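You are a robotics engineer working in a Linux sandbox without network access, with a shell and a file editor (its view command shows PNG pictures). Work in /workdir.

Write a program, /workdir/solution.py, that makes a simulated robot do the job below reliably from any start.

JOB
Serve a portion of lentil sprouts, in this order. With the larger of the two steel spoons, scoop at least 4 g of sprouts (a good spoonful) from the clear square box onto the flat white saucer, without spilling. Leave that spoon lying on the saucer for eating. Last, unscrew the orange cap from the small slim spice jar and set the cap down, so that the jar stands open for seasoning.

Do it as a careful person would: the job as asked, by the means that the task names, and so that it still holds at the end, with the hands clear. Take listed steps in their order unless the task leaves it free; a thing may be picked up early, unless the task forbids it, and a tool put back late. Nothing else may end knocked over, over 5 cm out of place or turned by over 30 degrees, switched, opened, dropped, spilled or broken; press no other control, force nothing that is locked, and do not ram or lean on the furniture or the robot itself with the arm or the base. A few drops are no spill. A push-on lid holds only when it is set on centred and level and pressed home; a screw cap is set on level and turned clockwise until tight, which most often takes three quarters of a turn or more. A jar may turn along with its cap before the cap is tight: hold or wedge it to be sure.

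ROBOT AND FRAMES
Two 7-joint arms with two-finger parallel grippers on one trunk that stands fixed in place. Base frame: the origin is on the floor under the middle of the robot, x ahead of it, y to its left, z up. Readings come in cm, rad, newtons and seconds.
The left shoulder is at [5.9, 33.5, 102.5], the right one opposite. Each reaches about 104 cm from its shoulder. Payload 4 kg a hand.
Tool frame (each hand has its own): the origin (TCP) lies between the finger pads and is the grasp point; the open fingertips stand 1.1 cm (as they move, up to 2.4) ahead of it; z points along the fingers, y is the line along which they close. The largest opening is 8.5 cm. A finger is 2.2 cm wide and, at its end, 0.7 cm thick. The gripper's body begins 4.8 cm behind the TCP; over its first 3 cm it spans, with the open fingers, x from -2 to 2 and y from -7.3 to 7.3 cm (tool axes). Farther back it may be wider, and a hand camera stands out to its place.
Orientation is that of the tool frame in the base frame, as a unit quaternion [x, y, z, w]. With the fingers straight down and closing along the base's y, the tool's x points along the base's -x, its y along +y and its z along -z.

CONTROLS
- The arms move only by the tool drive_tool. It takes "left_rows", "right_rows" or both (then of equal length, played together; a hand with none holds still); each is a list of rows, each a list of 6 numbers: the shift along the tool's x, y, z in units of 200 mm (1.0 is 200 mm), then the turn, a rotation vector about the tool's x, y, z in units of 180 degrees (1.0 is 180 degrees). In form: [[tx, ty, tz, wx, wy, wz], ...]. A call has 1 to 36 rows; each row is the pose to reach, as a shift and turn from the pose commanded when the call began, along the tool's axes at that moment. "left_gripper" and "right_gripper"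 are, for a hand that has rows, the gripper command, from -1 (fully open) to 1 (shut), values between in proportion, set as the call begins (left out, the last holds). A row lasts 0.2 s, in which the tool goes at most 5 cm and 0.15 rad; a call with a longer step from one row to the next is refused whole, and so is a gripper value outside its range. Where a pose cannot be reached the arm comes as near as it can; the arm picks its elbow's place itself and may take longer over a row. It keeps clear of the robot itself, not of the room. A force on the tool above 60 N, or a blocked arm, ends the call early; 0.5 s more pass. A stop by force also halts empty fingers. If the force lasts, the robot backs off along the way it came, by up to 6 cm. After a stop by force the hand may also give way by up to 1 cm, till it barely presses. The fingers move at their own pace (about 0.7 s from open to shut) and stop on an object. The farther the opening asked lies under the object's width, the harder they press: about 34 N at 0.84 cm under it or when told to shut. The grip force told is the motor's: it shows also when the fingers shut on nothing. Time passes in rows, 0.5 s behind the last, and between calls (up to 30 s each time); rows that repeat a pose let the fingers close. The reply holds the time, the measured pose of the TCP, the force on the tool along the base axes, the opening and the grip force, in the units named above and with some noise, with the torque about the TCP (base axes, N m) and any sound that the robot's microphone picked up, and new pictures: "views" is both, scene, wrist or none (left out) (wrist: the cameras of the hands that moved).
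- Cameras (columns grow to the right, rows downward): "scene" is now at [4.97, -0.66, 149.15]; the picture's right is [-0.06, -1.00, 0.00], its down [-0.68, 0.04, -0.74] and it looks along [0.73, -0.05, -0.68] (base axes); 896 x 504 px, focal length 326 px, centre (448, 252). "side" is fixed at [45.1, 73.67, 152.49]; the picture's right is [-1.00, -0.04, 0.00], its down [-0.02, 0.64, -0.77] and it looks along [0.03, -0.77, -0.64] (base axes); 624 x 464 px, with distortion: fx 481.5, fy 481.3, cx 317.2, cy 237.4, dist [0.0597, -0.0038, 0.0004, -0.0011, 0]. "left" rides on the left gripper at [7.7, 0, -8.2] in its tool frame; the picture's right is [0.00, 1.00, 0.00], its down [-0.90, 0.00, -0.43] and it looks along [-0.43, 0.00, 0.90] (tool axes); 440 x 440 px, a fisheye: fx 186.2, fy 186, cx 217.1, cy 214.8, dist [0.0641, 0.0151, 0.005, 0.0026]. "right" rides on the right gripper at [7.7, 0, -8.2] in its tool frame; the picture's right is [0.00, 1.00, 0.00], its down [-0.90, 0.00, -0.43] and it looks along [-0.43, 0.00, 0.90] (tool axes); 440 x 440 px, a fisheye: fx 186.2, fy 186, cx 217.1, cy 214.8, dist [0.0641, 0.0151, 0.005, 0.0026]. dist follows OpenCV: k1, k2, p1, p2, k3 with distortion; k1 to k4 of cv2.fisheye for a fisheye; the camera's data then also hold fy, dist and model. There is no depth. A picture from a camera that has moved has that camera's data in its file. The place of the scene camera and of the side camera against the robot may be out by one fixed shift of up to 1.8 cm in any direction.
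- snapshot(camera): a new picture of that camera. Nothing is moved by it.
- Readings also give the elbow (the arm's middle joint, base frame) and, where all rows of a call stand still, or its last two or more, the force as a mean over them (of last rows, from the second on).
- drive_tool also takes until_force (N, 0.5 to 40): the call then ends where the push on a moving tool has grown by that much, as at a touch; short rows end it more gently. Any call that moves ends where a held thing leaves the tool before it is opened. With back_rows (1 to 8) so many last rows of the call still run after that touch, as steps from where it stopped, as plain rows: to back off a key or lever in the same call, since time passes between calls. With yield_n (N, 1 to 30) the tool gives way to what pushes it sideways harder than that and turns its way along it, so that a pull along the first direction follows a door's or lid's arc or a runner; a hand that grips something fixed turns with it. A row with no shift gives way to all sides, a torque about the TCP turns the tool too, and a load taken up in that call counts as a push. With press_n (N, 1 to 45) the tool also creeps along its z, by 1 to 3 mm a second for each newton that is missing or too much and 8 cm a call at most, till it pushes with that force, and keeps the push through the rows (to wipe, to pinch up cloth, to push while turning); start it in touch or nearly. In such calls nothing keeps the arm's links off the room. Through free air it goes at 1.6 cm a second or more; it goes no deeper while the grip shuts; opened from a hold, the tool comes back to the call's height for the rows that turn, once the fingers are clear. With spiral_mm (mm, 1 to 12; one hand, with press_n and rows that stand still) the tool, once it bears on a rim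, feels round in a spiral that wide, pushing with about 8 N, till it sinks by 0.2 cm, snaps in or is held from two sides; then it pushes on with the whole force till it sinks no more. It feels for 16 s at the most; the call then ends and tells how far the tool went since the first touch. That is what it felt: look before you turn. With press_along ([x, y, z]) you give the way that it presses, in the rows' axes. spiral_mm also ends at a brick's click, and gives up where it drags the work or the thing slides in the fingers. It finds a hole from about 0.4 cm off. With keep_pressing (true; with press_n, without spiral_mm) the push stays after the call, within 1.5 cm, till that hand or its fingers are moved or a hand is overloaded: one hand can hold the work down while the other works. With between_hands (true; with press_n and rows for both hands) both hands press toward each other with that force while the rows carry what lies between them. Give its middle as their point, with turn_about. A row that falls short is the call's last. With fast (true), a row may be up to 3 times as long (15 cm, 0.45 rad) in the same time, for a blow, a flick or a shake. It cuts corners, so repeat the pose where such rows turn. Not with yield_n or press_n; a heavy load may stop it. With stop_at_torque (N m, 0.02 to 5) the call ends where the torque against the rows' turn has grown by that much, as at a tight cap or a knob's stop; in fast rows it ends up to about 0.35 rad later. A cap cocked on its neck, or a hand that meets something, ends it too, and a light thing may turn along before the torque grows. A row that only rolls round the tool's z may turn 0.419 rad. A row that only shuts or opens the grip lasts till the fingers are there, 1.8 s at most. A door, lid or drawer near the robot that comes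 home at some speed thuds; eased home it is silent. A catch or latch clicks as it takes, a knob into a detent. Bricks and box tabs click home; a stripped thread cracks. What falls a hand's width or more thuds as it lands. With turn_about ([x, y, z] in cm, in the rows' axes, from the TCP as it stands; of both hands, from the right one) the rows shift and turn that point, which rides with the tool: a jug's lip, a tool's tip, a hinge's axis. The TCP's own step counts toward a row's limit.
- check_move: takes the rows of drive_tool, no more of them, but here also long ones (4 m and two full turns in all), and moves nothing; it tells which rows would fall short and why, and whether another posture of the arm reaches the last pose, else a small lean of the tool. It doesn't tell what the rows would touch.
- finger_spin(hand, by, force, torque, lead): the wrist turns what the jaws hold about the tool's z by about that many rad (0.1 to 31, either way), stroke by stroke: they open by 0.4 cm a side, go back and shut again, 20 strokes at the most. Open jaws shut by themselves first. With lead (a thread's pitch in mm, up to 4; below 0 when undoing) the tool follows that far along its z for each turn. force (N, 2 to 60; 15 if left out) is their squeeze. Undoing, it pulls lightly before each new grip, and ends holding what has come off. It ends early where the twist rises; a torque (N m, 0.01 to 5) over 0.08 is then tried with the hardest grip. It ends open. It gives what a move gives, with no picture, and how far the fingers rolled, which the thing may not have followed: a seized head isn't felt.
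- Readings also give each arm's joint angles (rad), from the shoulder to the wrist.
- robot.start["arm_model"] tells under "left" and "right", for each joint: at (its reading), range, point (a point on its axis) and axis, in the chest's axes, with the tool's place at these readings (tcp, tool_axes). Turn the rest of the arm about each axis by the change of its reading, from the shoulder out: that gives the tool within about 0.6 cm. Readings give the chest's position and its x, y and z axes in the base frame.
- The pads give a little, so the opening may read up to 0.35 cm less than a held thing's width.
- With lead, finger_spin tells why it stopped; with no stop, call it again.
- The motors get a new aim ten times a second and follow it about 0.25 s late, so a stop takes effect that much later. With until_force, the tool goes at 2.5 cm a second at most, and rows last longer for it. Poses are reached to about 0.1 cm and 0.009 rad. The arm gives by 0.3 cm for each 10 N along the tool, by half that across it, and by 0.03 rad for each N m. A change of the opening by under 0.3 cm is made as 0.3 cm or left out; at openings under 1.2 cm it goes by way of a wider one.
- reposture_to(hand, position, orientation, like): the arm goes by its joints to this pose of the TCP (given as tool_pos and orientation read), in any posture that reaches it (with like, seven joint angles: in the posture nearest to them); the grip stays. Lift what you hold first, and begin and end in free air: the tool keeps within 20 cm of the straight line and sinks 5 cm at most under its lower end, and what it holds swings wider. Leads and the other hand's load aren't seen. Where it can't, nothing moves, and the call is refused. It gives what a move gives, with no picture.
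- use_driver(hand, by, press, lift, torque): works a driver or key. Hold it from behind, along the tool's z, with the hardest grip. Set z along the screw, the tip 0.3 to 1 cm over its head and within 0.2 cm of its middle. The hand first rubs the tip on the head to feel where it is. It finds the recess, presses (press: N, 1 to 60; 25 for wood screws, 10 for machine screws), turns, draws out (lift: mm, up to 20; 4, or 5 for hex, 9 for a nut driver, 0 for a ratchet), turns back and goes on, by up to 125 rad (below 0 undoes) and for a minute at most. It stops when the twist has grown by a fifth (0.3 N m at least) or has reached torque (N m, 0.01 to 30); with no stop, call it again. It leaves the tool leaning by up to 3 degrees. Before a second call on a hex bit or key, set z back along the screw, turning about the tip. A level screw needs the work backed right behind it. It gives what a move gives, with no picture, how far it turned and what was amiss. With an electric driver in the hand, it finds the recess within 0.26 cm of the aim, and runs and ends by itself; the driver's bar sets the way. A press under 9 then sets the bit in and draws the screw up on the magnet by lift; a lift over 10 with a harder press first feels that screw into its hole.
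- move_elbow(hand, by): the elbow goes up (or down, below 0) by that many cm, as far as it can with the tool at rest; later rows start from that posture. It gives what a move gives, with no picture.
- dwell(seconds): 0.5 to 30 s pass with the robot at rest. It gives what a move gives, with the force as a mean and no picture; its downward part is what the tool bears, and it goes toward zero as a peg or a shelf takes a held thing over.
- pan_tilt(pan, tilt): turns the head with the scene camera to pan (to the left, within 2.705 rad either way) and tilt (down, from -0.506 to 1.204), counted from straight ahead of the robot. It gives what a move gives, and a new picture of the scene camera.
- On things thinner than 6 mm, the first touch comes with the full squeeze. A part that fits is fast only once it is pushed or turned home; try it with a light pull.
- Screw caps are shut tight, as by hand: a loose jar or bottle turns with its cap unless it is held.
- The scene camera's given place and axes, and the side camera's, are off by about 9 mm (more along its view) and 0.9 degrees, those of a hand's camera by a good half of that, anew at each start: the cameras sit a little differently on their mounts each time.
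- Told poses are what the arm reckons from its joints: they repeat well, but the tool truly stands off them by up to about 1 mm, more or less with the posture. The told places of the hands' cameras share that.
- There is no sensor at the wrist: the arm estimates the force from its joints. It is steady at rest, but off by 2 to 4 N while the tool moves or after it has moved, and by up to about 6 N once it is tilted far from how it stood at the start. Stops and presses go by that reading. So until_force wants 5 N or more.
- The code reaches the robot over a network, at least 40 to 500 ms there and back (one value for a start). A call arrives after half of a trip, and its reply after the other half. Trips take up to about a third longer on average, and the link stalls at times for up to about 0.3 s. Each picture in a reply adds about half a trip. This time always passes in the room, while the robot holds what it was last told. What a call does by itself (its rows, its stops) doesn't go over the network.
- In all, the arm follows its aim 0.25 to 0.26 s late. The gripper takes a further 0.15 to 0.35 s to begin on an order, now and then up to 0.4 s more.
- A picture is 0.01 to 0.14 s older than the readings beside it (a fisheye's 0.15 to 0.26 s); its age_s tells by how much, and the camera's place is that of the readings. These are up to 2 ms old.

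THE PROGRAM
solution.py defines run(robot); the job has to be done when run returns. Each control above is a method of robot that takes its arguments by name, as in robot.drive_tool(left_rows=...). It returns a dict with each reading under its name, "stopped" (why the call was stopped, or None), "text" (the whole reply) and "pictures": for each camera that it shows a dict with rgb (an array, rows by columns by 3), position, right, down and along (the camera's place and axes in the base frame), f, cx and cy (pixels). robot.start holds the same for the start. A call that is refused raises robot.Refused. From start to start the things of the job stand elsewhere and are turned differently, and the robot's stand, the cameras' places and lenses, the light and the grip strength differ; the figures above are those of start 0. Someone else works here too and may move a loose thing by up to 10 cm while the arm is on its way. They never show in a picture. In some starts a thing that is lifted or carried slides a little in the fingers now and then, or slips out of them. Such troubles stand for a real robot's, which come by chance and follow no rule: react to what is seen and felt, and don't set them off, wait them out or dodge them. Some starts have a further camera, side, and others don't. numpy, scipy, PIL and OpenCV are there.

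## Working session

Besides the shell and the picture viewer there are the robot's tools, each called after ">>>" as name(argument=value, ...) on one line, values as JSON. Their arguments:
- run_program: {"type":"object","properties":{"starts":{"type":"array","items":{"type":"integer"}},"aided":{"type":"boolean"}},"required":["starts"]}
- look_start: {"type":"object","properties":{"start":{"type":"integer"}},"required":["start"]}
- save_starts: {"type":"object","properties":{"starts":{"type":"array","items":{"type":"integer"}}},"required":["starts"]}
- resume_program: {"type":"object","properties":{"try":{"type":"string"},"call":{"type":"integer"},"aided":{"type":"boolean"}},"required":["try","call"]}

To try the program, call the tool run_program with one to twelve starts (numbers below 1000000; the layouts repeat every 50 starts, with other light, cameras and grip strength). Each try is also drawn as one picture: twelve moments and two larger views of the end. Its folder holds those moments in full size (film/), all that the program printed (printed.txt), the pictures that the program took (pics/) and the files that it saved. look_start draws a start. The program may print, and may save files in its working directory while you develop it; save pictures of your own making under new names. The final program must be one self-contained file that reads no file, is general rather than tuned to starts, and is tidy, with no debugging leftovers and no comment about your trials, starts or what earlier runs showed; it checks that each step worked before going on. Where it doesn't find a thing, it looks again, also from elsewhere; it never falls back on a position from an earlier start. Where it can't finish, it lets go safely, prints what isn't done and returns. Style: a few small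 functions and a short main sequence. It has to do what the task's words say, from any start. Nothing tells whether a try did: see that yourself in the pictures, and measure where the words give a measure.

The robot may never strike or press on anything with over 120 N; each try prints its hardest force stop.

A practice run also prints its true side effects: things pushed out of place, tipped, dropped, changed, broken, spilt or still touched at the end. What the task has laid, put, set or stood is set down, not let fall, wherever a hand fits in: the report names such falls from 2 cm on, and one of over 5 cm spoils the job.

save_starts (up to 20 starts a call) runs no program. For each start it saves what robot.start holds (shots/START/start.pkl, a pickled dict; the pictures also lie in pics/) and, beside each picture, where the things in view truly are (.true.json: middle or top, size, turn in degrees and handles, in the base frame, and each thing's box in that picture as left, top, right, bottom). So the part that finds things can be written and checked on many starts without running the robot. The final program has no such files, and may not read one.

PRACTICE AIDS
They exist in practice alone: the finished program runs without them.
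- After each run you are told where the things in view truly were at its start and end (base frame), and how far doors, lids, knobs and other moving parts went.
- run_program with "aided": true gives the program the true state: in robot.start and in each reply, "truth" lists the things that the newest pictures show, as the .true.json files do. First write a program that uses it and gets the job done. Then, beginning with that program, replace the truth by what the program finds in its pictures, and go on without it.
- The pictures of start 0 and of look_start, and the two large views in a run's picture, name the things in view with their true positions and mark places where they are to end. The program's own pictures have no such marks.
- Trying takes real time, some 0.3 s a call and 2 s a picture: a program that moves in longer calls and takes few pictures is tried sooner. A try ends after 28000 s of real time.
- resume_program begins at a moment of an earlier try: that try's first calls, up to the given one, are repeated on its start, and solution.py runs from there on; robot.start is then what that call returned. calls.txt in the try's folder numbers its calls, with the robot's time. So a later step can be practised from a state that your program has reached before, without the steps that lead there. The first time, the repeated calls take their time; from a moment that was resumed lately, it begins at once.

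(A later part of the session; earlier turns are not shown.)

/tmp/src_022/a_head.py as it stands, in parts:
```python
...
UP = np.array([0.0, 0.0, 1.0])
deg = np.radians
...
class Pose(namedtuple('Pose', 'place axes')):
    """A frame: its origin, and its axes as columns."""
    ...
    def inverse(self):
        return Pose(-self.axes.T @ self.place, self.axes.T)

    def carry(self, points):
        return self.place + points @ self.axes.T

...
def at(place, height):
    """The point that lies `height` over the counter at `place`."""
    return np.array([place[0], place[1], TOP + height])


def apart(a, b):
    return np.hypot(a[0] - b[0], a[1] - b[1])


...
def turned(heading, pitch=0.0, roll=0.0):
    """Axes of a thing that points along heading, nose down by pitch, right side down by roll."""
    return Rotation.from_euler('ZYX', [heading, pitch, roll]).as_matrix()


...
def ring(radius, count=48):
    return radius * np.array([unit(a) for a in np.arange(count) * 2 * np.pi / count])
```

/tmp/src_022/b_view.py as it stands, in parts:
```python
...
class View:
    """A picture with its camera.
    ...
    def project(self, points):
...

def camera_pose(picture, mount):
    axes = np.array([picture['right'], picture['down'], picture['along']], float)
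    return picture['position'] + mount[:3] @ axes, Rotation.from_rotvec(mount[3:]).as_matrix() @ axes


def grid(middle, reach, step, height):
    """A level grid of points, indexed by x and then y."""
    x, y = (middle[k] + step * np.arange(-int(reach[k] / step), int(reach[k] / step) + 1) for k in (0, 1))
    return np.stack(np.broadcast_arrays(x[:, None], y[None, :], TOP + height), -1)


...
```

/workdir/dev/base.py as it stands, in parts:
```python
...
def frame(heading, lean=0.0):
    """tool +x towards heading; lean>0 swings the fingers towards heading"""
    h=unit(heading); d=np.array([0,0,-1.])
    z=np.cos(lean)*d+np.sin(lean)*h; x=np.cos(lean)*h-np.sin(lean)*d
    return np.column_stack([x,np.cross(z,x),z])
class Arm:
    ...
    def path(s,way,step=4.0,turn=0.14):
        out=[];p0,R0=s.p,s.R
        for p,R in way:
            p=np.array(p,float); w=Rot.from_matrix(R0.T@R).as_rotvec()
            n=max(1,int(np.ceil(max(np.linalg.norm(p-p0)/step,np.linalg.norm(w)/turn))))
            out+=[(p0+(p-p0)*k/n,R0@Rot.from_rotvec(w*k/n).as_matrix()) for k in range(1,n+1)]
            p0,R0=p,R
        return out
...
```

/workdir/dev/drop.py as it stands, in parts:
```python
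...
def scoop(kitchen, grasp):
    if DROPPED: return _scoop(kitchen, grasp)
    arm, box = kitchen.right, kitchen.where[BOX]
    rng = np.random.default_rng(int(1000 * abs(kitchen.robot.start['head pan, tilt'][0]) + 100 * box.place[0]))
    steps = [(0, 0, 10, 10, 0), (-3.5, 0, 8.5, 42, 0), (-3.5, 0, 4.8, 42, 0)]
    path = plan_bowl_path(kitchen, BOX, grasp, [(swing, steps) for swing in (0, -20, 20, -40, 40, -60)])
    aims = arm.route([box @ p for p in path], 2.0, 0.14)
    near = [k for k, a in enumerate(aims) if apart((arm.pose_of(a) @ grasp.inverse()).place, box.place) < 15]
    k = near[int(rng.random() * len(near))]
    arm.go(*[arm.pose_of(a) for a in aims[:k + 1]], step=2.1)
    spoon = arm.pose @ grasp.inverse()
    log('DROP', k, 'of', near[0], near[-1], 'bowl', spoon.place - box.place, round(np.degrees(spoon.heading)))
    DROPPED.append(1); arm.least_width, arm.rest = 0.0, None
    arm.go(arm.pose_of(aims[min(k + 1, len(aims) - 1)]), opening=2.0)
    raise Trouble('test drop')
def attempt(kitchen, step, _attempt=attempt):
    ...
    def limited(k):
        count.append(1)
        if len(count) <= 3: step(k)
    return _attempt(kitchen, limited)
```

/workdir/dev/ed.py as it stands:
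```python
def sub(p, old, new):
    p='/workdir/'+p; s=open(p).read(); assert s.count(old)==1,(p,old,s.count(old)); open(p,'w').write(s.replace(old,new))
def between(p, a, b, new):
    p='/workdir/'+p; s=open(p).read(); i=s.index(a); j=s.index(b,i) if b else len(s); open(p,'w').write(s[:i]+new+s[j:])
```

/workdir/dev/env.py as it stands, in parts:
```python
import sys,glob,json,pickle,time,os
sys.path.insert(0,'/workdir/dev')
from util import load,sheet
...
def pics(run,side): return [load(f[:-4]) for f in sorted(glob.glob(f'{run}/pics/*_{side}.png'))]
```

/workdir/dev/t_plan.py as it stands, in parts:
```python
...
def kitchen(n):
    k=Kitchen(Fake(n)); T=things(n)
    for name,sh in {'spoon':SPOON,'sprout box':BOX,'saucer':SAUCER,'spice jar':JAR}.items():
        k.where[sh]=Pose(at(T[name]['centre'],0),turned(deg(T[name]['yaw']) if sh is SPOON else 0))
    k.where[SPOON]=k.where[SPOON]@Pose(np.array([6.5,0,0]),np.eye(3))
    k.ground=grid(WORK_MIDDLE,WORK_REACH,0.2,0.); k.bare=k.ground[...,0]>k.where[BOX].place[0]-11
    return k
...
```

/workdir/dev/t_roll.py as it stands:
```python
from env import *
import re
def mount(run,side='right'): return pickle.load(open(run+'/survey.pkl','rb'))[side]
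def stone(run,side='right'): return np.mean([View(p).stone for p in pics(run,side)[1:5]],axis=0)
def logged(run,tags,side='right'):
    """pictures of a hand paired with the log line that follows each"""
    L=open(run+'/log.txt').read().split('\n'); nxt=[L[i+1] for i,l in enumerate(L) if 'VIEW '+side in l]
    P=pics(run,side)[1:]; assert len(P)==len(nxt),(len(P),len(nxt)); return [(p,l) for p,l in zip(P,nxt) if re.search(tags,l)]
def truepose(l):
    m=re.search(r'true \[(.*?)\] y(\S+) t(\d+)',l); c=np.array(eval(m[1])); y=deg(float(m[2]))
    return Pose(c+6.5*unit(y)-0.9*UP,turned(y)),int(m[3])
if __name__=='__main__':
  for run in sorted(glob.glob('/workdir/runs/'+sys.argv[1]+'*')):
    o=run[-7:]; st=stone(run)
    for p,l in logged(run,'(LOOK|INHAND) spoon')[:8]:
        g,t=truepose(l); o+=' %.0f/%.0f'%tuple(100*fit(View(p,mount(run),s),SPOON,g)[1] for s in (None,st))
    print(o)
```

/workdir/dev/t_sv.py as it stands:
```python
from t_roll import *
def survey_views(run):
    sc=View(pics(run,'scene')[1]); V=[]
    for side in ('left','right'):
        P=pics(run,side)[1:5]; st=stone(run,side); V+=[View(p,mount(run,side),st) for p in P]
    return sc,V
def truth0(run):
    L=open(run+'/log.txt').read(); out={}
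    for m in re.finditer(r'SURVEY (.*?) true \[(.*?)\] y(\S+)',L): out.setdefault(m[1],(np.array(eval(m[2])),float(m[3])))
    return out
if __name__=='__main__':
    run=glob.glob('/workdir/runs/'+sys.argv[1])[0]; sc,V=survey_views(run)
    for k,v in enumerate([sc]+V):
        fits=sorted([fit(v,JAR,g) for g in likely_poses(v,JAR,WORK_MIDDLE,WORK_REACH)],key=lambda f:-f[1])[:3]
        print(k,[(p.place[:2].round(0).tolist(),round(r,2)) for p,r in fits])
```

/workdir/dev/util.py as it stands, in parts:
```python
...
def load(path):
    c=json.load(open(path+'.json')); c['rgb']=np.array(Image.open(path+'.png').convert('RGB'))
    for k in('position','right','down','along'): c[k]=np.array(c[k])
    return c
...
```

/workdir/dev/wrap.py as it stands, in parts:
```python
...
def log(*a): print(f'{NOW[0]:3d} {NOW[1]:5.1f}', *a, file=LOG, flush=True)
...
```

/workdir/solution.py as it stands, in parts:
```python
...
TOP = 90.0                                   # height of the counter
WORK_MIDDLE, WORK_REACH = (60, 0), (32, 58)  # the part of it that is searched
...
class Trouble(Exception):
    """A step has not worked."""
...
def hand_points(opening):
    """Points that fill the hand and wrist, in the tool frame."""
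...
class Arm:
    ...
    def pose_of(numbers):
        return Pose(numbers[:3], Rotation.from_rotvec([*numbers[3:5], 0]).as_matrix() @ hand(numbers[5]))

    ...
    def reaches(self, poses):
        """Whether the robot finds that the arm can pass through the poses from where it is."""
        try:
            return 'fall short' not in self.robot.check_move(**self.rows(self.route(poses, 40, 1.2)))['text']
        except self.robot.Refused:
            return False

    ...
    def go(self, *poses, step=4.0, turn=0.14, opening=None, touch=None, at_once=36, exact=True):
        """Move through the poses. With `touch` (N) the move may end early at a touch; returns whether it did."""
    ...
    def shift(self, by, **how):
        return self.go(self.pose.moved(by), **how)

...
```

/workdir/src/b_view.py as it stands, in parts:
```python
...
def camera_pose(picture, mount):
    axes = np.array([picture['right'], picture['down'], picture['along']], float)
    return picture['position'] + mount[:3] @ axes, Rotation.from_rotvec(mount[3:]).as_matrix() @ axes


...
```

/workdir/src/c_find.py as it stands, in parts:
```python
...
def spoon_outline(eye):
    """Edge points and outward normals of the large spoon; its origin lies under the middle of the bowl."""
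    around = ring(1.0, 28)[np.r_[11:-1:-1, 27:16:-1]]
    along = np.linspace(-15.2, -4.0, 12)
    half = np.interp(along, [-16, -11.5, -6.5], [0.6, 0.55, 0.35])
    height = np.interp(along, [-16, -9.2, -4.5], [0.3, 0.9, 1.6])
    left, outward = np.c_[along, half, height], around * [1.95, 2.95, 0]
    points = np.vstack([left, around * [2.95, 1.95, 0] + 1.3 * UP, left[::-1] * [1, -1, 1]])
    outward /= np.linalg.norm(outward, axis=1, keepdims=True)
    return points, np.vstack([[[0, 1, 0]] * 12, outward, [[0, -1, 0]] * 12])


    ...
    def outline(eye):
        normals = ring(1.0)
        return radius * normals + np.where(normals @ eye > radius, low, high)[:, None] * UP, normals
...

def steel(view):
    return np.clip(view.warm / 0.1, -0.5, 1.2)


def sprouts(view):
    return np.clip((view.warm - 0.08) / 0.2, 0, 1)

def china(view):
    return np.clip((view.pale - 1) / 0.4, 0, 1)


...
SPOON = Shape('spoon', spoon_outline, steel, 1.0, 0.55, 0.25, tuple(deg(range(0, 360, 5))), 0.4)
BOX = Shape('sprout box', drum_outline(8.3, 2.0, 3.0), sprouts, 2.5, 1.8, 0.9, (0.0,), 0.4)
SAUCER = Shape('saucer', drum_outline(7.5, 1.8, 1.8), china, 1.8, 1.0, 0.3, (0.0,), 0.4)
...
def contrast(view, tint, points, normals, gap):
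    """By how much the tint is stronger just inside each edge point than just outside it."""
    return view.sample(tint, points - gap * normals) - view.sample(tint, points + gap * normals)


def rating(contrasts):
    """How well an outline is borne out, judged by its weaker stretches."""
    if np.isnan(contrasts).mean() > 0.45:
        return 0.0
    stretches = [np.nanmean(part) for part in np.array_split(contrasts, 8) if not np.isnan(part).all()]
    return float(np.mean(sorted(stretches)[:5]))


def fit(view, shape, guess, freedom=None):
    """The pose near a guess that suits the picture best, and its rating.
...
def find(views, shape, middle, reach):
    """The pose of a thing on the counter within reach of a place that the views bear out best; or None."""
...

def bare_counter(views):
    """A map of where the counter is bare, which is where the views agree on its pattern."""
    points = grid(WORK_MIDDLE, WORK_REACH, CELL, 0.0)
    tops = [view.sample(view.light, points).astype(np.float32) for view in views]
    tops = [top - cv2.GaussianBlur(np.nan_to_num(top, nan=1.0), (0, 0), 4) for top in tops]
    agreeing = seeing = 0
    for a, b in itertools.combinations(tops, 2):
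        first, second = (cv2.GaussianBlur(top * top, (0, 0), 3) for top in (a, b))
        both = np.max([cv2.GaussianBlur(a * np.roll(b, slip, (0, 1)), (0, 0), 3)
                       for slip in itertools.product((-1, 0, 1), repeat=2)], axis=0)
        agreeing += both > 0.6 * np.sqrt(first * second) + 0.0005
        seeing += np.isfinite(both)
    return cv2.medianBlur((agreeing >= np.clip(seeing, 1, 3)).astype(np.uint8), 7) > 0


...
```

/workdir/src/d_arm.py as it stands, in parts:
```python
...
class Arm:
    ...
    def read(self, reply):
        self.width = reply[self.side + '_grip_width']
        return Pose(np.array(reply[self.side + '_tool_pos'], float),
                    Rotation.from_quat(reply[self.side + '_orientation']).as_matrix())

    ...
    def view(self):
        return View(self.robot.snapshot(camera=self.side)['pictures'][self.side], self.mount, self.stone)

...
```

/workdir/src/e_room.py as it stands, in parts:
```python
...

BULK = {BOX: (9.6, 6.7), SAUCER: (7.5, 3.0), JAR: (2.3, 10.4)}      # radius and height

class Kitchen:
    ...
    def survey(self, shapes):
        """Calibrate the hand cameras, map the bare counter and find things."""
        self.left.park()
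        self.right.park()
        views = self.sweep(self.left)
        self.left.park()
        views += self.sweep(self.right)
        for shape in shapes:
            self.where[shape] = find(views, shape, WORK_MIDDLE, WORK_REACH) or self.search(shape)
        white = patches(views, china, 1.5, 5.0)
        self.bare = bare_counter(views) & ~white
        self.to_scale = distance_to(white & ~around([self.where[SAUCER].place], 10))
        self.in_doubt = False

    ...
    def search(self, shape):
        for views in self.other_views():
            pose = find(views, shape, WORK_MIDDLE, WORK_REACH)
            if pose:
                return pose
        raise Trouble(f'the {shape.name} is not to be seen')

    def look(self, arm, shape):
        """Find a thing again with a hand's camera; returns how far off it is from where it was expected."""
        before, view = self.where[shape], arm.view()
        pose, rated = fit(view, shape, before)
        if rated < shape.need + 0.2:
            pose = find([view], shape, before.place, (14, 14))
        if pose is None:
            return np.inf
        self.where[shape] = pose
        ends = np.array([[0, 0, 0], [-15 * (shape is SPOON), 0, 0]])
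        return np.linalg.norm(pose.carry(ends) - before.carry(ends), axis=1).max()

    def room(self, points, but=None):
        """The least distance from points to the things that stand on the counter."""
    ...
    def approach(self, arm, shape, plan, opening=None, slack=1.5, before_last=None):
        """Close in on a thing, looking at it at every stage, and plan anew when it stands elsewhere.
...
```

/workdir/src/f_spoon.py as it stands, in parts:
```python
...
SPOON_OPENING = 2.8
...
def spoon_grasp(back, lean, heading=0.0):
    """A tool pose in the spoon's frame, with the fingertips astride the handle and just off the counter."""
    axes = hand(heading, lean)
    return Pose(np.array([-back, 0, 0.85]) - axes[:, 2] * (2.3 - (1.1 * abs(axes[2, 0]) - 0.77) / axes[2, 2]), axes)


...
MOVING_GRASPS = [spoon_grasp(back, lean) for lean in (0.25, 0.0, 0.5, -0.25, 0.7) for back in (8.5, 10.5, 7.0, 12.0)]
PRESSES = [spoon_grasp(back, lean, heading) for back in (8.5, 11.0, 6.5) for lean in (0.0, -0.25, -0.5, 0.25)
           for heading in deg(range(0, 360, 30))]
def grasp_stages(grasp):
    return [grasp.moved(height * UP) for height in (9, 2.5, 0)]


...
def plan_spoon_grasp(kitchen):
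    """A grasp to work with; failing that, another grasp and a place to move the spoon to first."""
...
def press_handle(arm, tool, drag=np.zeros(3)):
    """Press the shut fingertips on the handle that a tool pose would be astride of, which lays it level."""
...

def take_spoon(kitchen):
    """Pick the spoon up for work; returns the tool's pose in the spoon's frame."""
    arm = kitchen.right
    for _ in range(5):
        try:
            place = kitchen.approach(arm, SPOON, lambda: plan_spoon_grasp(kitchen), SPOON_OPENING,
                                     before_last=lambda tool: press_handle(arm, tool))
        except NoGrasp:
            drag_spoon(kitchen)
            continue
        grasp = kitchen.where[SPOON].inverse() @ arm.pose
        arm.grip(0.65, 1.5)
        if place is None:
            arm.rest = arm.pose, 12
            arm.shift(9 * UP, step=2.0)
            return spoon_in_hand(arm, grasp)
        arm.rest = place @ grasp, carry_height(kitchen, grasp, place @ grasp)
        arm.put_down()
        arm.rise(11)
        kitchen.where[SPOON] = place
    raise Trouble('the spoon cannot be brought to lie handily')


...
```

View /tmp/a.png

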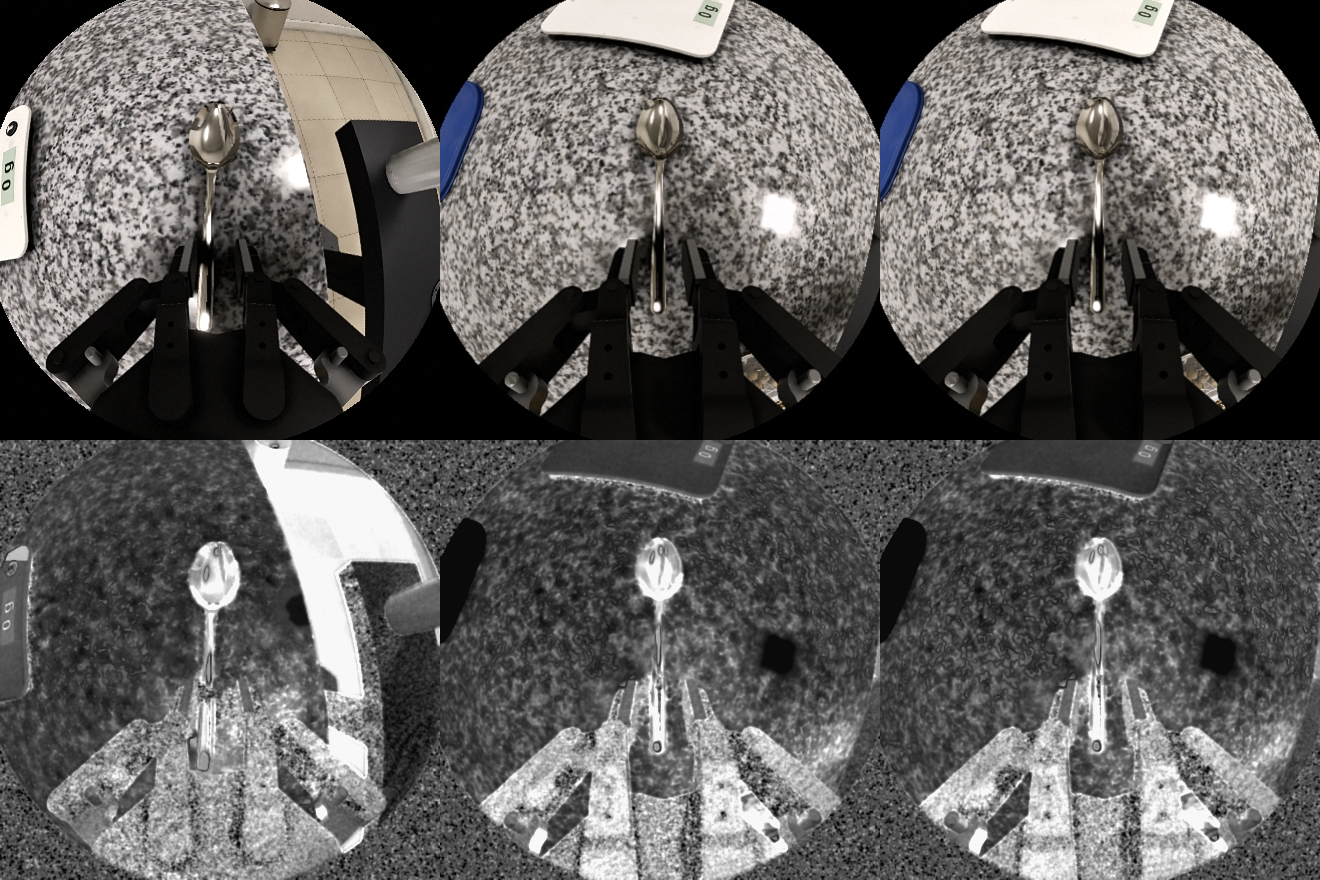

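```bash
cd /workdir && cat > dev/t_tint3.py <<'E'
from t_tint import *
def mk5(lo,w,k,mode):
    def f(v):
        glint=v.light-np.maximum(cv2.morphologyEx(v.light,cv2.MORPH_OPEN,np.ones((k,k))),1)
        if mode: return np.clip(np.clip(v.warm/0.1,-.5,2)+np.clip((glint-lo)/w,0,1.5),-.5,1.2)
        return np.clip(np.maximum(v.warm/0.1,(glint-lo)/w),-.5,1.2)
    return f
for name,f in {'max.4/.3':mk5(.4,.3,21,0),'max.35/.2':mk5(.35,.2,21,0),'max.45/.15':mk5(.45,.15,21,0),'sum':mk5(.4,.25,21,1)}.items():
    S=SPOON._replace(tint=f); R=[];N=[]; rng=np.random.default_rng(0)
    for tag,v,g,t in D:
        if np.linalg.norm(v.place-g.carry(np.array([-6,0,0])))>30: continue
        p,r=fit(v,S,g); R.append((round(r,2),tag,t))
        for _ in range(3): N.append(fit(v,S,Pose(g.carry(np.array([rng.uniform(-4,4),rng.choice([-1,1])*rng.uniform(4,8),0])),g.axes))[1])
    print(name,'neg',np.sort(N)[-5:],'med',np.median([r[0] for r in R]),'low',[(r,t[8:11]+t[-6:]) for r,t,_ in sorted(R)[4:11]],'34:',[r for r,t,_ in R if 'start34' in t])
E
cd dev; python3 t_tint3.py
```

```text
max.4/.3 neg [0.21 0.22 0.22 0.24 0.31] med 0.875 low [(0.32, 't34  69.9'), (0.46, 't10  94.9'), (0.46, 't11  69.3'), (0.47, 't22  70.6'), (0.53, 't22 161.3'), (0.55, 't11  66.7'), (0.55, 't19  61.2')] 34: [0.67, 0.32, 0.62, 0.64, 0.66, 0.9, 0.71, 0.82, 0.71]
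max.35/.2 neg [0.22 0.23 0.25 0.27 0.32] med 0.88 low [(0.39, 't34  69.9'), (0.41, 't10  94.9'), (0.44, 't22  70.6'), (0.46, 't11  69.3'), (0.53, 't22 161.3'), (0.55, 't11  66.7'), (0.57, 'rt9  66.2')] 34: [0.66, 0.39, 0.69, 0.69, 0.83, 0.92, 0.92, 0.92, 0.86]
max.45/.15 neg [0.22 0.22 0.26 0.28 0.31] med 0.88 low [(0.29, 't34  69.9'), (0.46, 't11  69.3'), (0.49, 't22  70.6'), (0.51, 't22 161.3'), (0.54, 't22  76.2'), (0.55, 't11  66.7'), (0.57, 't13  63.2')] 34: [0.69, 0.29, 0.67, 0.67, 0.69, 0.94, 0.74, 0.91, 0.83]
sum neg [0.2  0.2  0.23 0.25 0.32] med 0.9 low [(0.44, 't34  69.9'), (0.46, 't11  69.3'), (0.47, 't10  94.9'), (0.48, 't22  70.6'), (0.5, 't22  76.2'), (0.52, 't22 161.3'), (0.52, 't29  84.3')] 34: [0.69, 0.44, 0.69, 0.73, 0.74, 0.91, 0.92, 0.93, 0.86]
```

```bash
cd /workdir && python3 - <<'E'
import sys; sys.path.insert(0,'/workdir/dev')
from ed import *
sub('src/c_find.py','''def steel(view):
    return np.clip(view.warm / 0.1, -0.5, 1.2)
''','''def steel(view):
    """Steel mirrors the warm tint of the room, or glints in narrow streaks."""
    glint = view.light - np.maximum(cv2.morphologyEx(view.light, cv2.MORPH_OPEN, np.ones((21, 21))), 1)
    return np.minimum(np.maximum(view.warm / 0.1, -0.5) + np.clip((glint - 0.4) / 0.25, 0, 1.5), 1.2)
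''')
sub('src/e_room.py','''            pose = find([view], shape, before.place, (14, 14))
''','''            pose = find([view], shape, before.place, (14, 14)) or (pose if rated > 0.75 * shape.need else None)
''')
E
cat > dev/t_inbox.py <<'E'
from t_roll import *
def cases():
    for run in sorted(glob.glob('/workdir/runs/023_*'))+['/workdir/runs/022_start25']:
        L=open(run+'/log.txt').read().split('\n')
        end=eval([l for l in L if ' END ' in l][0].split('END ')[1]); c,y,t=end['spoon']
        if c[2]<93: continue
        ax=turned(deg(y),deg(t)); true=Pose(np.array(c)-ax@[-6.5,0,.9],ax); V=[]
        for side in ('left','right'):
            P=pics(run,side)[1:]; first=[k for k,p in enumerate(P) if abs(p['position'][2]-P[0]['position'][2])+apart(p['position'],P[0]['position'])<.5 and k+3<len(P) and apart(P[k+1]['position'],P[1]['position'])<.5][-1]
            st=stone(run,side); V+=[View(p,mount(run,side),st) for p in P[first:first+4]]
        box=pickle.load(open(run+'/survey.pkl','rb'))['where']['sprout box']
        yield run[-7:],V,true,Pose(*box)
if __name__=='__main__':
    rows=[]
    for name,V,true,box in list(cases())[::3]:
        row=[]
        for v in (V[3],V[5],V[6]):
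            u,w=v.project(true.carry(np.array([-6.,0,1]))); u,w=int(np.clip(u,55,385)),int(np.clip(w,55,385)); s=np.s_[w-55:w+55,u-55:u+55]
            t=steel(v)-1.7*np.clip((v.warm-.2)/.1,0,1)
            row+=[v.rgb[s],np.repeat(np.clip(90+130*t[s][...,None],0,255),3,2)]
        rows.append(np.hstack(row))
    cv2.imwrite('/tmp/a.png',cv2.resize(np.vstack(rows)[...,::-1].astype(np.uint8),None,fx=2,fy=2))
E
cd dev; python3 t_inbox.py
```

```text
(no output)
```

View /tmp/a.png

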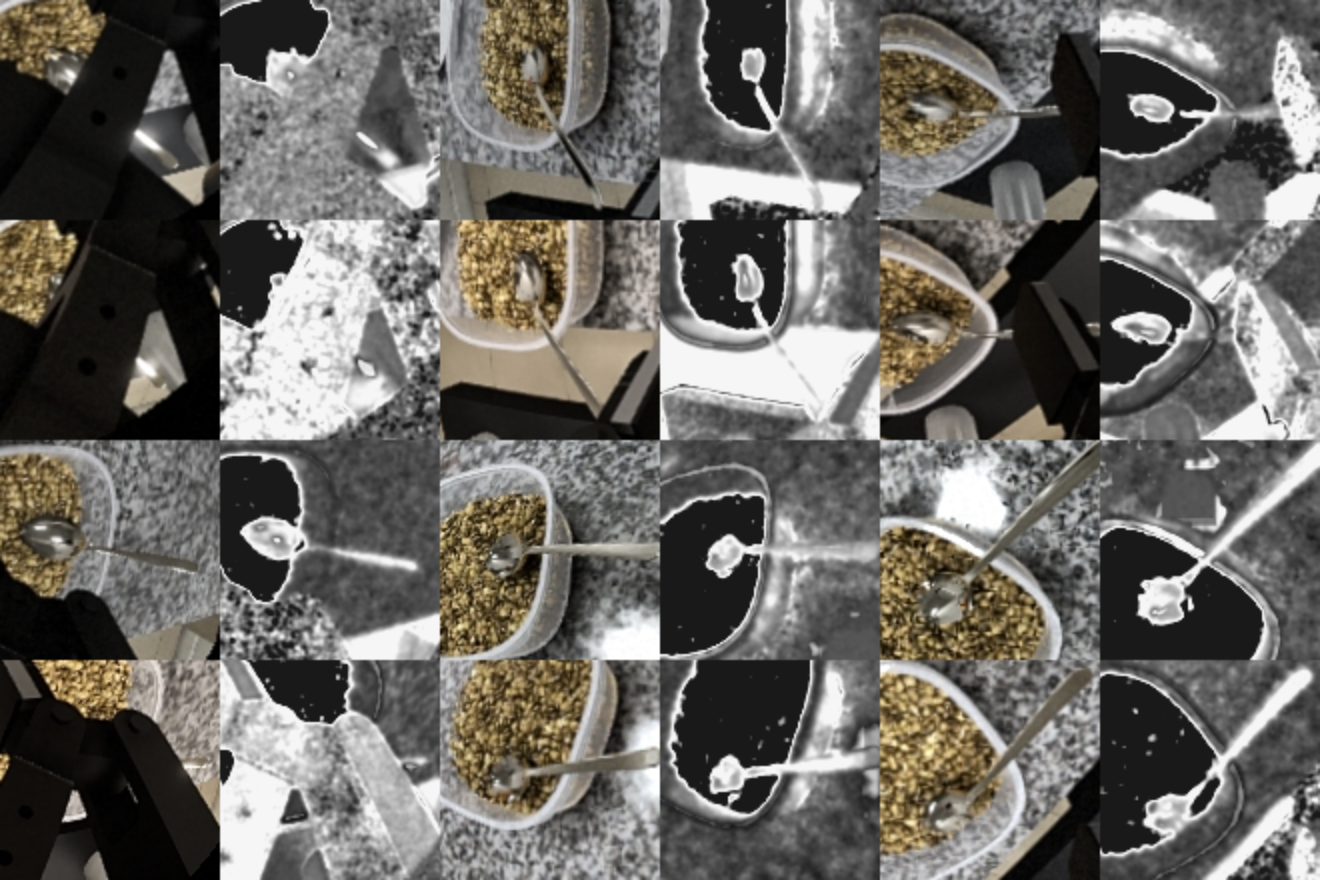

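```bash
cd /workdir && python3 - <<'E'
import sys; sys.path.insert(0,'/workdir/dev')
from ed import *
sub('src/b_view.py','''def camera_pose(''','''class Views(list):
    """Several views taken as one, in which a point has the mean of the values that they give it."""

    @property
    def place(self):
        return self[0].place

    def sample(self, images, points):
        values = np.ma.masked_invalid([view.sample(image, points) for view, image in zip(self, images)])
        return values.mean(0).filled(np.nan)


def camera_pose(''')
sub('src/c_find.py','''def china(view):''','''def steel_on_sprouts(views):
    return [steel(view) - 1.7 * np.clip((view.warm - 0.2) / 0.1, 0, 1) for view in views]


def china(view):''')
sub('src/c_find.py','''def bare_counter(''','''def fit_leaning(views, guess):
    return fit(Views(views), SPOON._replace(tint=steel_on_sprouts), guess, [1.0, 0.8, 0.8, 0, 0.08, 0.06])


def find_leaning(views, box):
    """The pose of a spoon that leans in the box, with its bowl on the sprouts and its handle on the rim; or None."""
    views, tint = Views(views), steel_on_sprouts(views)
    spots = grid(box.place, (7, 7), 0.4, 4.0).reshape(-1, 3)
    ratings = [rating(around_spot) for around_spot in contrast(views, tint, spots[:, None] + ring(2.2), ring(1.0), 1.2)]
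    if max(ratings) < 0.5:
        return None
    points, normals = spoon_outline(views.place)
    guesses = [Pose(spots[np.argmax(ratings)] - UP, turned(*deg(angles)))
               for angles in itertools.product(range(0, 360, 3), (17, 22, 28))]
    guess = max(guesses, key=lambda pose: np.nansum(contrast(views, tint, pose.carry(points), normals @ pose.axes.T, 0.7)))
    pose, rated = fit_leaning(views, guess)
    return pose if rated > 0.25 else None


def bare_counter(''')
E
cat > dev/t_inbox2.py <<'E'
from t_inbox import *
from t_sv import survey_views
import env
def blob(V,box):
    views,tint=Views(V),steel_on_sprouts(V); spots=grid(box.place,(7,7),.4,4.).reshape(-1,3)
    return max(rating(a) for a in contrast(views,tint,spots[:,None]+ring(2.2),ring(1.),1.2))
for name,V,true,box in cases():
    t=time.time(); p=find_leaning(V,box); t=time.time()-t
    neg=blob(survey_views(glob.glob('/workdir/runs/02[23]_'+name)[-1])[1],box)
    o=f'{name} blob {blob(V,box):.2f} neg {neg:.2f} {t:.0f}s'
    if p: e=true.inverse()@p; o+=f' r{fit_leaning(V,p)[1]:.2f} bowl {e.place} grip {e.carry(np.array([-11,0,.8]))-[-11,0,.8]} z0 {true.place[2]:.1f} ang {Rotation.from_matrix(e.axes).as_euler("ZYX",degrees=True).round()}'
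    print(o)
E
cd dev; python3 t_inbox2.py
```

```text
start13 blob 1.07 neg 0.28 1s r0.83 bowl [-0.19  0.04  0.04] grip [-0.21  0.01 -0.17] z0 92.9 ang [ 0. -1. -1.]
start15 blob 0.97 neg 0.45 1s r0.58 bowl [-0.12 -0.2  -0.02] grip [-0.15 -0.27 -0.44] z0 93.2 ang [ 0. -2. -1.]
start27 blob 0.97 neg 0.41 1s r0.83 bowl [-0.14 -0.05  0.12] grip [-0.15  0.07 -0.13] z0 93.1 ang [-1. -1. -0.]
start29 blob 1.08 neg 0.29 1s r0.50 bowl [-0.15  0.16 -0.08] grip [-0.15  0.12 -0.11] z0 93.3 ang [ 0. -0. -1.]Traceback (most recent call last):
  File "/workdir/dev/t_inbox2.py", line 9, in <module>
    neg=blob(survey_views(glob.glob('/workdir/runs/02[23]_'+name)[-1])[1],box)
             ~~~~~~~~~~~~^^^^^^^^^^^^^^^^^^^^^^^^^^^^^^^^^^^^^^^^^^^^^
  File "/workdir/dev/t_sv.py", line 3, in survey_views
    sc=View(pics(run,'scene')[1]); V=[]
            ~~~~~~~~~~~~~~~~~^^^
IndexError: list index out of range
```

```bash
cd /workdir/dev && sed -i "s/pics(run,'scene')\[1\]/pics(run,'scene')[:2][-1]/" t_sv.py && python3 t_inbox2.py | tail -7
```

```text
start31 blob 1.14 neg 0.34 1s r0.91 bowl [-0.18 -0.08  0.3 ] grip [-0.19 -0.01 -0.04] z0 92.8 ang [-0. -2. -1.]
start32 blob 0.94 neg 0.34 1s r0.82 bowl [-0.16  0.04  0.23] grip [-0.17  0.02  0.07] z0 93.4 ang [ 0. -1.  0.]
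start35 blob 1.08 neg 0.48 1s r0.99 bowl [-0.19 -0.02  0.12] grip [-0.21  0.   -0.28] z0 92.7 ang [-0. -2. -0.]
start37 blob 0.93 neg 0.33 1s r0.84 bowl [ 0.03 -0.18  0.25] grip [ 0.02 -0.2   0.06] z0 93.1 ang [ 0. -1. -1.]
start38 blob 0.75 neg 0.29 1s r0.76 bowl [-0.34 -0.09  0.35] grip [-0.37 -0.05 -0.1 ] z0 92.9 ang [-0. -2.  0.]
start39 blob 1.11 neg 0.33 1s r1.02 bowl [-0.06  0.01  0.17] grip [-0.08  0.07 -0.21] z0 92.7 ang [-0. -2. -0.]
start25 blob 0.29 neg 0.30 0s
```

```bash
cd /workdir && python3 - <<'E'
import sys; sys.path.insert(0,'/workdir/dev')
from ed import *
between('src/c_find.py','def fit_leaning','def bare_counter','''def find_leaning(views, box):
    """The pose of a spoon that leans in the box, with its bowl in the sprouts and its handle on the rim; or None."""
    views, shape = Views(views), SPOON._replace(tint=steel_on_sprouts)
    tint, (points, normals) = shape.tint(views), shape.outline(views.place)
    asides, tried = np.arange(-7, 7.1, 0.5), []
    crossings = np.c_[-np.sqrt(9.3 ** 2 - asides ** 2), asides, np.full_like(asides, BOX_RIM)]
    for heading, back, bowl_height in itertools.product(deg(range(0, 360, 5)), (7, 9, 11), (3.0, 1.6)):
        axes = turned(heading, np.arcsin((BOX_RIM - 0.9 - bowl_height) / back))
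        places = box.place + crossings @ turned(heading).T + axes @ [back, 0, -0.9]
        sums = np.nansum(contrast(views, tint, places[:, None] + points @ axes.T, normals @ axes.T, 0.6), 1)
        tried.append((sums.max(), len(tried), Pose(places[sums.argmax()], axes)))
    pose, _ = fit(views, shape, max(tried)[2], [1.2, 0.6, 0.8, 0, 0.08, 0.06])
    handle = contrast(views, tint, pose.carry(points), normals @ pose.axes.T, 0.4)[points[:, 0] < -3]
    print('%.2f %.2f'%(np.nanmean(handle),rating(handle)),end=' ')
    return pose if np.nanmean(handle) > 0.0 else None


''')
sub('src/c_find.py','''    points = np.vstack([left, around * [2.95, 1.95, 0] + 1.3 * UP, left[::-1] * [1, -1, 1]])
    outward /= np.linalg.norm(outward, axis=1, keepdims=True)
    return points, np.vstack([[[0, 1, 0]] * 12, outward, [[0, -1, 0]] * 12])''','''    end, bowl = [[-15.95, 0, 0.3]], around * [2.95, 1.95, 0] + 1.3 * UP
    outward /= np.linalg.norm(outward, axis=1, keepdims=True)
    return (np.vstack([end, left, bowl, left[::-1] * [1, -1, 1], end]),
            np.vstack([[-1, 0, 0], [[0, 1, 0]] * 12, outward, [[0, -1, 0]] * 12, [-1, 0, 0]]))''')
sub('src/a_head.py',"UP = np","BOX_RIM = 6.7                                # height of the sprout box\nUP = np")
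sub('src/e_room.py',"BOX: (9.6, 6.7)","BOX: (9.6, BOX_RIM)")
E
cat > dev/t_inbox2.py <<'E'
from t_inbox import *
from t_sv import survey_views
for name,V,true,box in cases():
    print(name,'neg',end=' '); find_leaning(survey_views(glob.glob('/workdir/runs/02[23]_'+name)[-1])[1],box); print('pos',end=' ')
    t=time.time(); p=find_leaning(V,box); t=time.time()-t
    o=f'{t:.0f}s'
    if p: e=true.inverse()@p; o+=f' bowl {e.place} grip {e.carry(np.array([-11,0,.8]))-[-11,0,.8]} ang {Rotation.from_matrix(e.axes).as_euler("ZYX",degrees=True).round()}'
    print(o)
E
cd dev; python3 t_inbox2.py
```

```text
start13 neg 0.20 0.03 pos 0.76 0.68 2s bowl [-0.18  0.07  0.05] grip [-0.19  0.   -0.17] ang [ 0. -1.  0.]
start15 neg 0.18 0.06 pos 0.44 0.28 2s bowl [-0.14 -0.18 -0.02] grip [-0.17 -0.26 -0.46] ang [ 0. -2. -0.]
start27 neg 0.16 0.05 pos 0.79 0.68 2s bowl [-0.1  -0.03  0.1 ] grip [-0.11  0.09 -0.15] ang [-1. -1.  0.]
start29 neg 0.17 0.01 pos 0.41 0.33 2s bowl [-0.11  0.18 -0.04] grip [-0.12  0.24 -0.24] ang [-0. -1. -0.]
start30 neg 0.28 0.12 pos 0.35 0.19 2s bowl [-0.21 -0.02  0.23] grip [-0.21  0.05  0.18] ang [-0. -0.  0.]
start31 neg 0.23 0.09 pos 0.92 0.81 2s bowl [-0.15 -0.07  0.3 ] grip [-0.16 -0.04 -0.03] ang [-0. -2.  0.]
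start32 neg 0.15 0.04 pos 0.78 0.69 2s bowl [-0.14  0.03  0.18] grip [-0.15  0.03  0.03] ang [ 0. -1. -1.]
start35 neg 0.20 0.05 pos 0.91 0.73 2s bowl [-0.2  -0.02  0.12] grip [-0.22 -0.06 -0.2 ] ang [ 0. -2. -0.]
start37 neg 0.27 0.08 pos 0.74 0.65 2s bowl [ 0.   -0.19  0.27] grip [-0.01 -0.22  0.05] ang [ 0. -1. -1.]
start38 neg 0.31 0.10 pos 0.88 0.81 2s bowl [-0.3  -0.11  0.34] grip [-0.32 -0.02 -0.14] ang [-0. -2. -1.]
start39 neg 0.29 0.16 pos 0.92 0.77 2s bowl [-0.04  0.01  0.16] grip [-0.06  0.06 -0.2 ] ang [-0. -2.  0.]
start25 neg 0.48 0.26 pos 0.86 0.71 2s bowl [ 0.35 -0.02  0.24] grip [ 0.33  0.08 -0.08] ang [-1. -2.  0.]
```

```bash
cd /workdir && sed -i "s/print('%.2f %.2f'%(np.nanmean(handle),rating(handle)),end=' ')/print('%.2f %.2f %.2f'%(np.nanmean(handle),np.nanmean(contrast(views, tint, pose.carry(points), normals @ pose.axes.T, 0.6)),_),end=' ')/" src/c_find.py && cd dev && python3 t_inbox2.py | cut -c1-50; cat > /tmp/x.py <<'E'
import sys; sys.path.insert(0,'/workdir/dev')
from t_sv import *
for run in sorted(glob.glob('/workdir/runs/02[12]_*')):
    print(run[-3:],end=' '); find_leaning(survey_views(run)[1],Pose(at(truth0(run)['sprout box'][0],0),np.eye(3))); print('|',end=' ')
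E
python3 /tmp/x.py
```

```text
start13 neg 0.20 0.24 0.12 pos 0.76 1.04 0.82 2s b
start15 neg 0.18 0.29 0.21 pos 0.44 0.84 0.54 2s b
start27 neg 0.16 0.26 0.15 pos 0.79 1.05 0.84 2s b
start29 neg 0.17 0.28 0.07 pos 0.41 0.83 0.53 2s b
start30 neg 0.28 0.20 0.07 pos 0.35 0.80 0.49 2s b
start31 neg 0.23 0.22 0.14 pos 0.92 1.09 0.87 2s b
start32 neg 0.15 0.25 0.08 pos 0.78 1.05 0.81 2s b
start35 neg 0.20 0.33 0.19 pos 0.91 1.16 0.97 2s b
start37 neg 0.27 0.27 0.19 pos 0.74 1.04 0.83 2s b
start38 neg 0.31 0.24 0.11 pos 0.88 0.96 0.74 2s b
start39 neg 0.29 0.24 0.17 pos 0.92 1.18 0.99 2s b
start25 neg 0.48 0.28 0.10 pos 0.86 0.54 0.23 2s b
rt0 0.20 0.23 0.11 | t17 0.17 0.24 0.14 | t18 0.20 0.30 0.18 | t19 0.28 0.22 0.09 | t22 0.19 0.21 0.09 | t23 0.24 0.21 0.11 | t25 0.16 0.20 0.11 | t26 0.27 0.27 0.14 | t28 0.22 0.23 0.16 | t34 0.31 0.26 0.13 | rt4 0.28 0.23 0.13 | rt9 0.29 0.33 0.14 | t13 0.21 0.25 0.11 | t14 0.27 0.25 0.16 | t15 0.27 0.23 0.13 | t17 0.23 0.25 0.12 | t18 0.17 0.25 0.14 | t19 0.21 0.18 0.12 | t20 0.14 0.21 0.11 | t21 0.26 0.24 0.15 | t22 0.20 0.22 0.13 | t24 0.33 0.26 0.12 | t25 0.13 0.18 0.10 | t26 0.28 0.25 0.16 | 
```

```bash
cd /workdir && python3 - <<'E'
import sys; sys.path.insert(0,'/workdir/dev')
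from ed import *
between('src/c_find.py','    handle = contrast(views','def bare_counter','''    return pose if np.nanmean(contrast(views, tint, pose.carry(points), normals @ pose.axes.T, 0.6)) > 0.45 else None


''')
sub('src/e_room.py','''            self.where[shape] = find(views, shape, WORK_MIDDLE, WORK_REACH) or self.search(shape)
''','''            fallen = shape is SPOON and SPOON in self.where and find_leaning(views, self.where[BOX])
            self.where[shape] = fallen or find(views, shape, WORK_MIDDLE, WORK_REACH) or self.search(shape)
''')
sub('src/f_spoon.py','''PRESSES =''','''LEANING_GRASPS = [spoon_grasp(back, lean) for back in (10.0, 11.0, 12.0, 13.0) for lean in (0.5, 0.35, 0.2)]
PRESSES =''')
sub('src/f_spoon.py','''def take_spoon(kitchen):
    """Pick the spoon up for work; returns the tool's pose in the spoon's frame."""
    arm = kitchen.right
    for _ in range(5):
        try:
            place = kitchen.approach(arm, SPOON, lambda: plan_spoon_grasp(kitchen), SPOON_OPENING,
                                     before_last=lambda tool: press_handle(arm, tool))
        except NoGrasp:
''','''def reach_leaning_spoon(kitchen):
    """Bring the fingers astride the handle where it sticks out of the box."""
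    arm = kitchen.right
    for grasp in LEANING_GRASPS:
        over, near, tool = (kitchen.where[SPOON] @ stage for stage in grasp_stages(grasp))
        if kitchen.room(tool.carry(hand_points(1.0))) > 0 and arm.reaches([over, tool]):
            arm.go(over, near, step=3.0, opening=SPOON_OPENING)
            arm.go(tool, step=0.4, touch=6)
            return None
    raise Trouble('the hand finds no way to the spoon in the box')


def reach_spoon(kitchen):
    """Bring the fingers astride the handle; returns a place if the spoon has to be moved there first."""
    if kitchen.where[SPOON].place[2] > TOP + 0.5:
        return reach_leaning_spoon(kitchen)
    return kitchen.approach(kitchen.right, SPOON, lambda: plan_spoon_grasp(kitchen), SPOON_OPENING,
                            before_last=lambda tool: press_handle(kitchen.right, tool))


def take_spoon(kitchen):
    """Pick the spoon up for work; returns the tool's pose in the spoon's frame."""
    arm = kitchen.right
    for _ in range(5):
        try:
            place = reach_spoon(kitchen)
        except NoGrasp:
''')
sub('src/f_spoon.py',"            arm.shift(9 * UP, step=2.0)\n","            arm.shift((TOP + 9 - kitchen.where[SPOON].place[2]) * UP, step=2.0)\n")
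sub('dev/drop.py','''    k = near[int(rng.random() * len(near))]
''','''    dist = [apart((arm.pose_of(a) @ grasp.inverse()).place, box.place) for a in aims]
    want = 10 + 3 * rng.random()
    k = int(np.argmin(np.abs(np.array(dist) - want))) if rng.random() < 0.55 else near[int(rng.random() * len(near))]
''')
sub('dev/drop.py',"if len(count) <= 3","if len(count) <= 4")
E
cd dev && python3 t_mock.py 3 2>&1 | tail -5; cd .. && dev/build.sh dev && cat dev/drop.py >> solution.py
```

```text
3 0 147 222 108 [ 30.   50.  114.   -0.    0.   -0.9] [ 75.79  -8.09 110.     1.13  -0.55   1.12]
1183 solution.py
```

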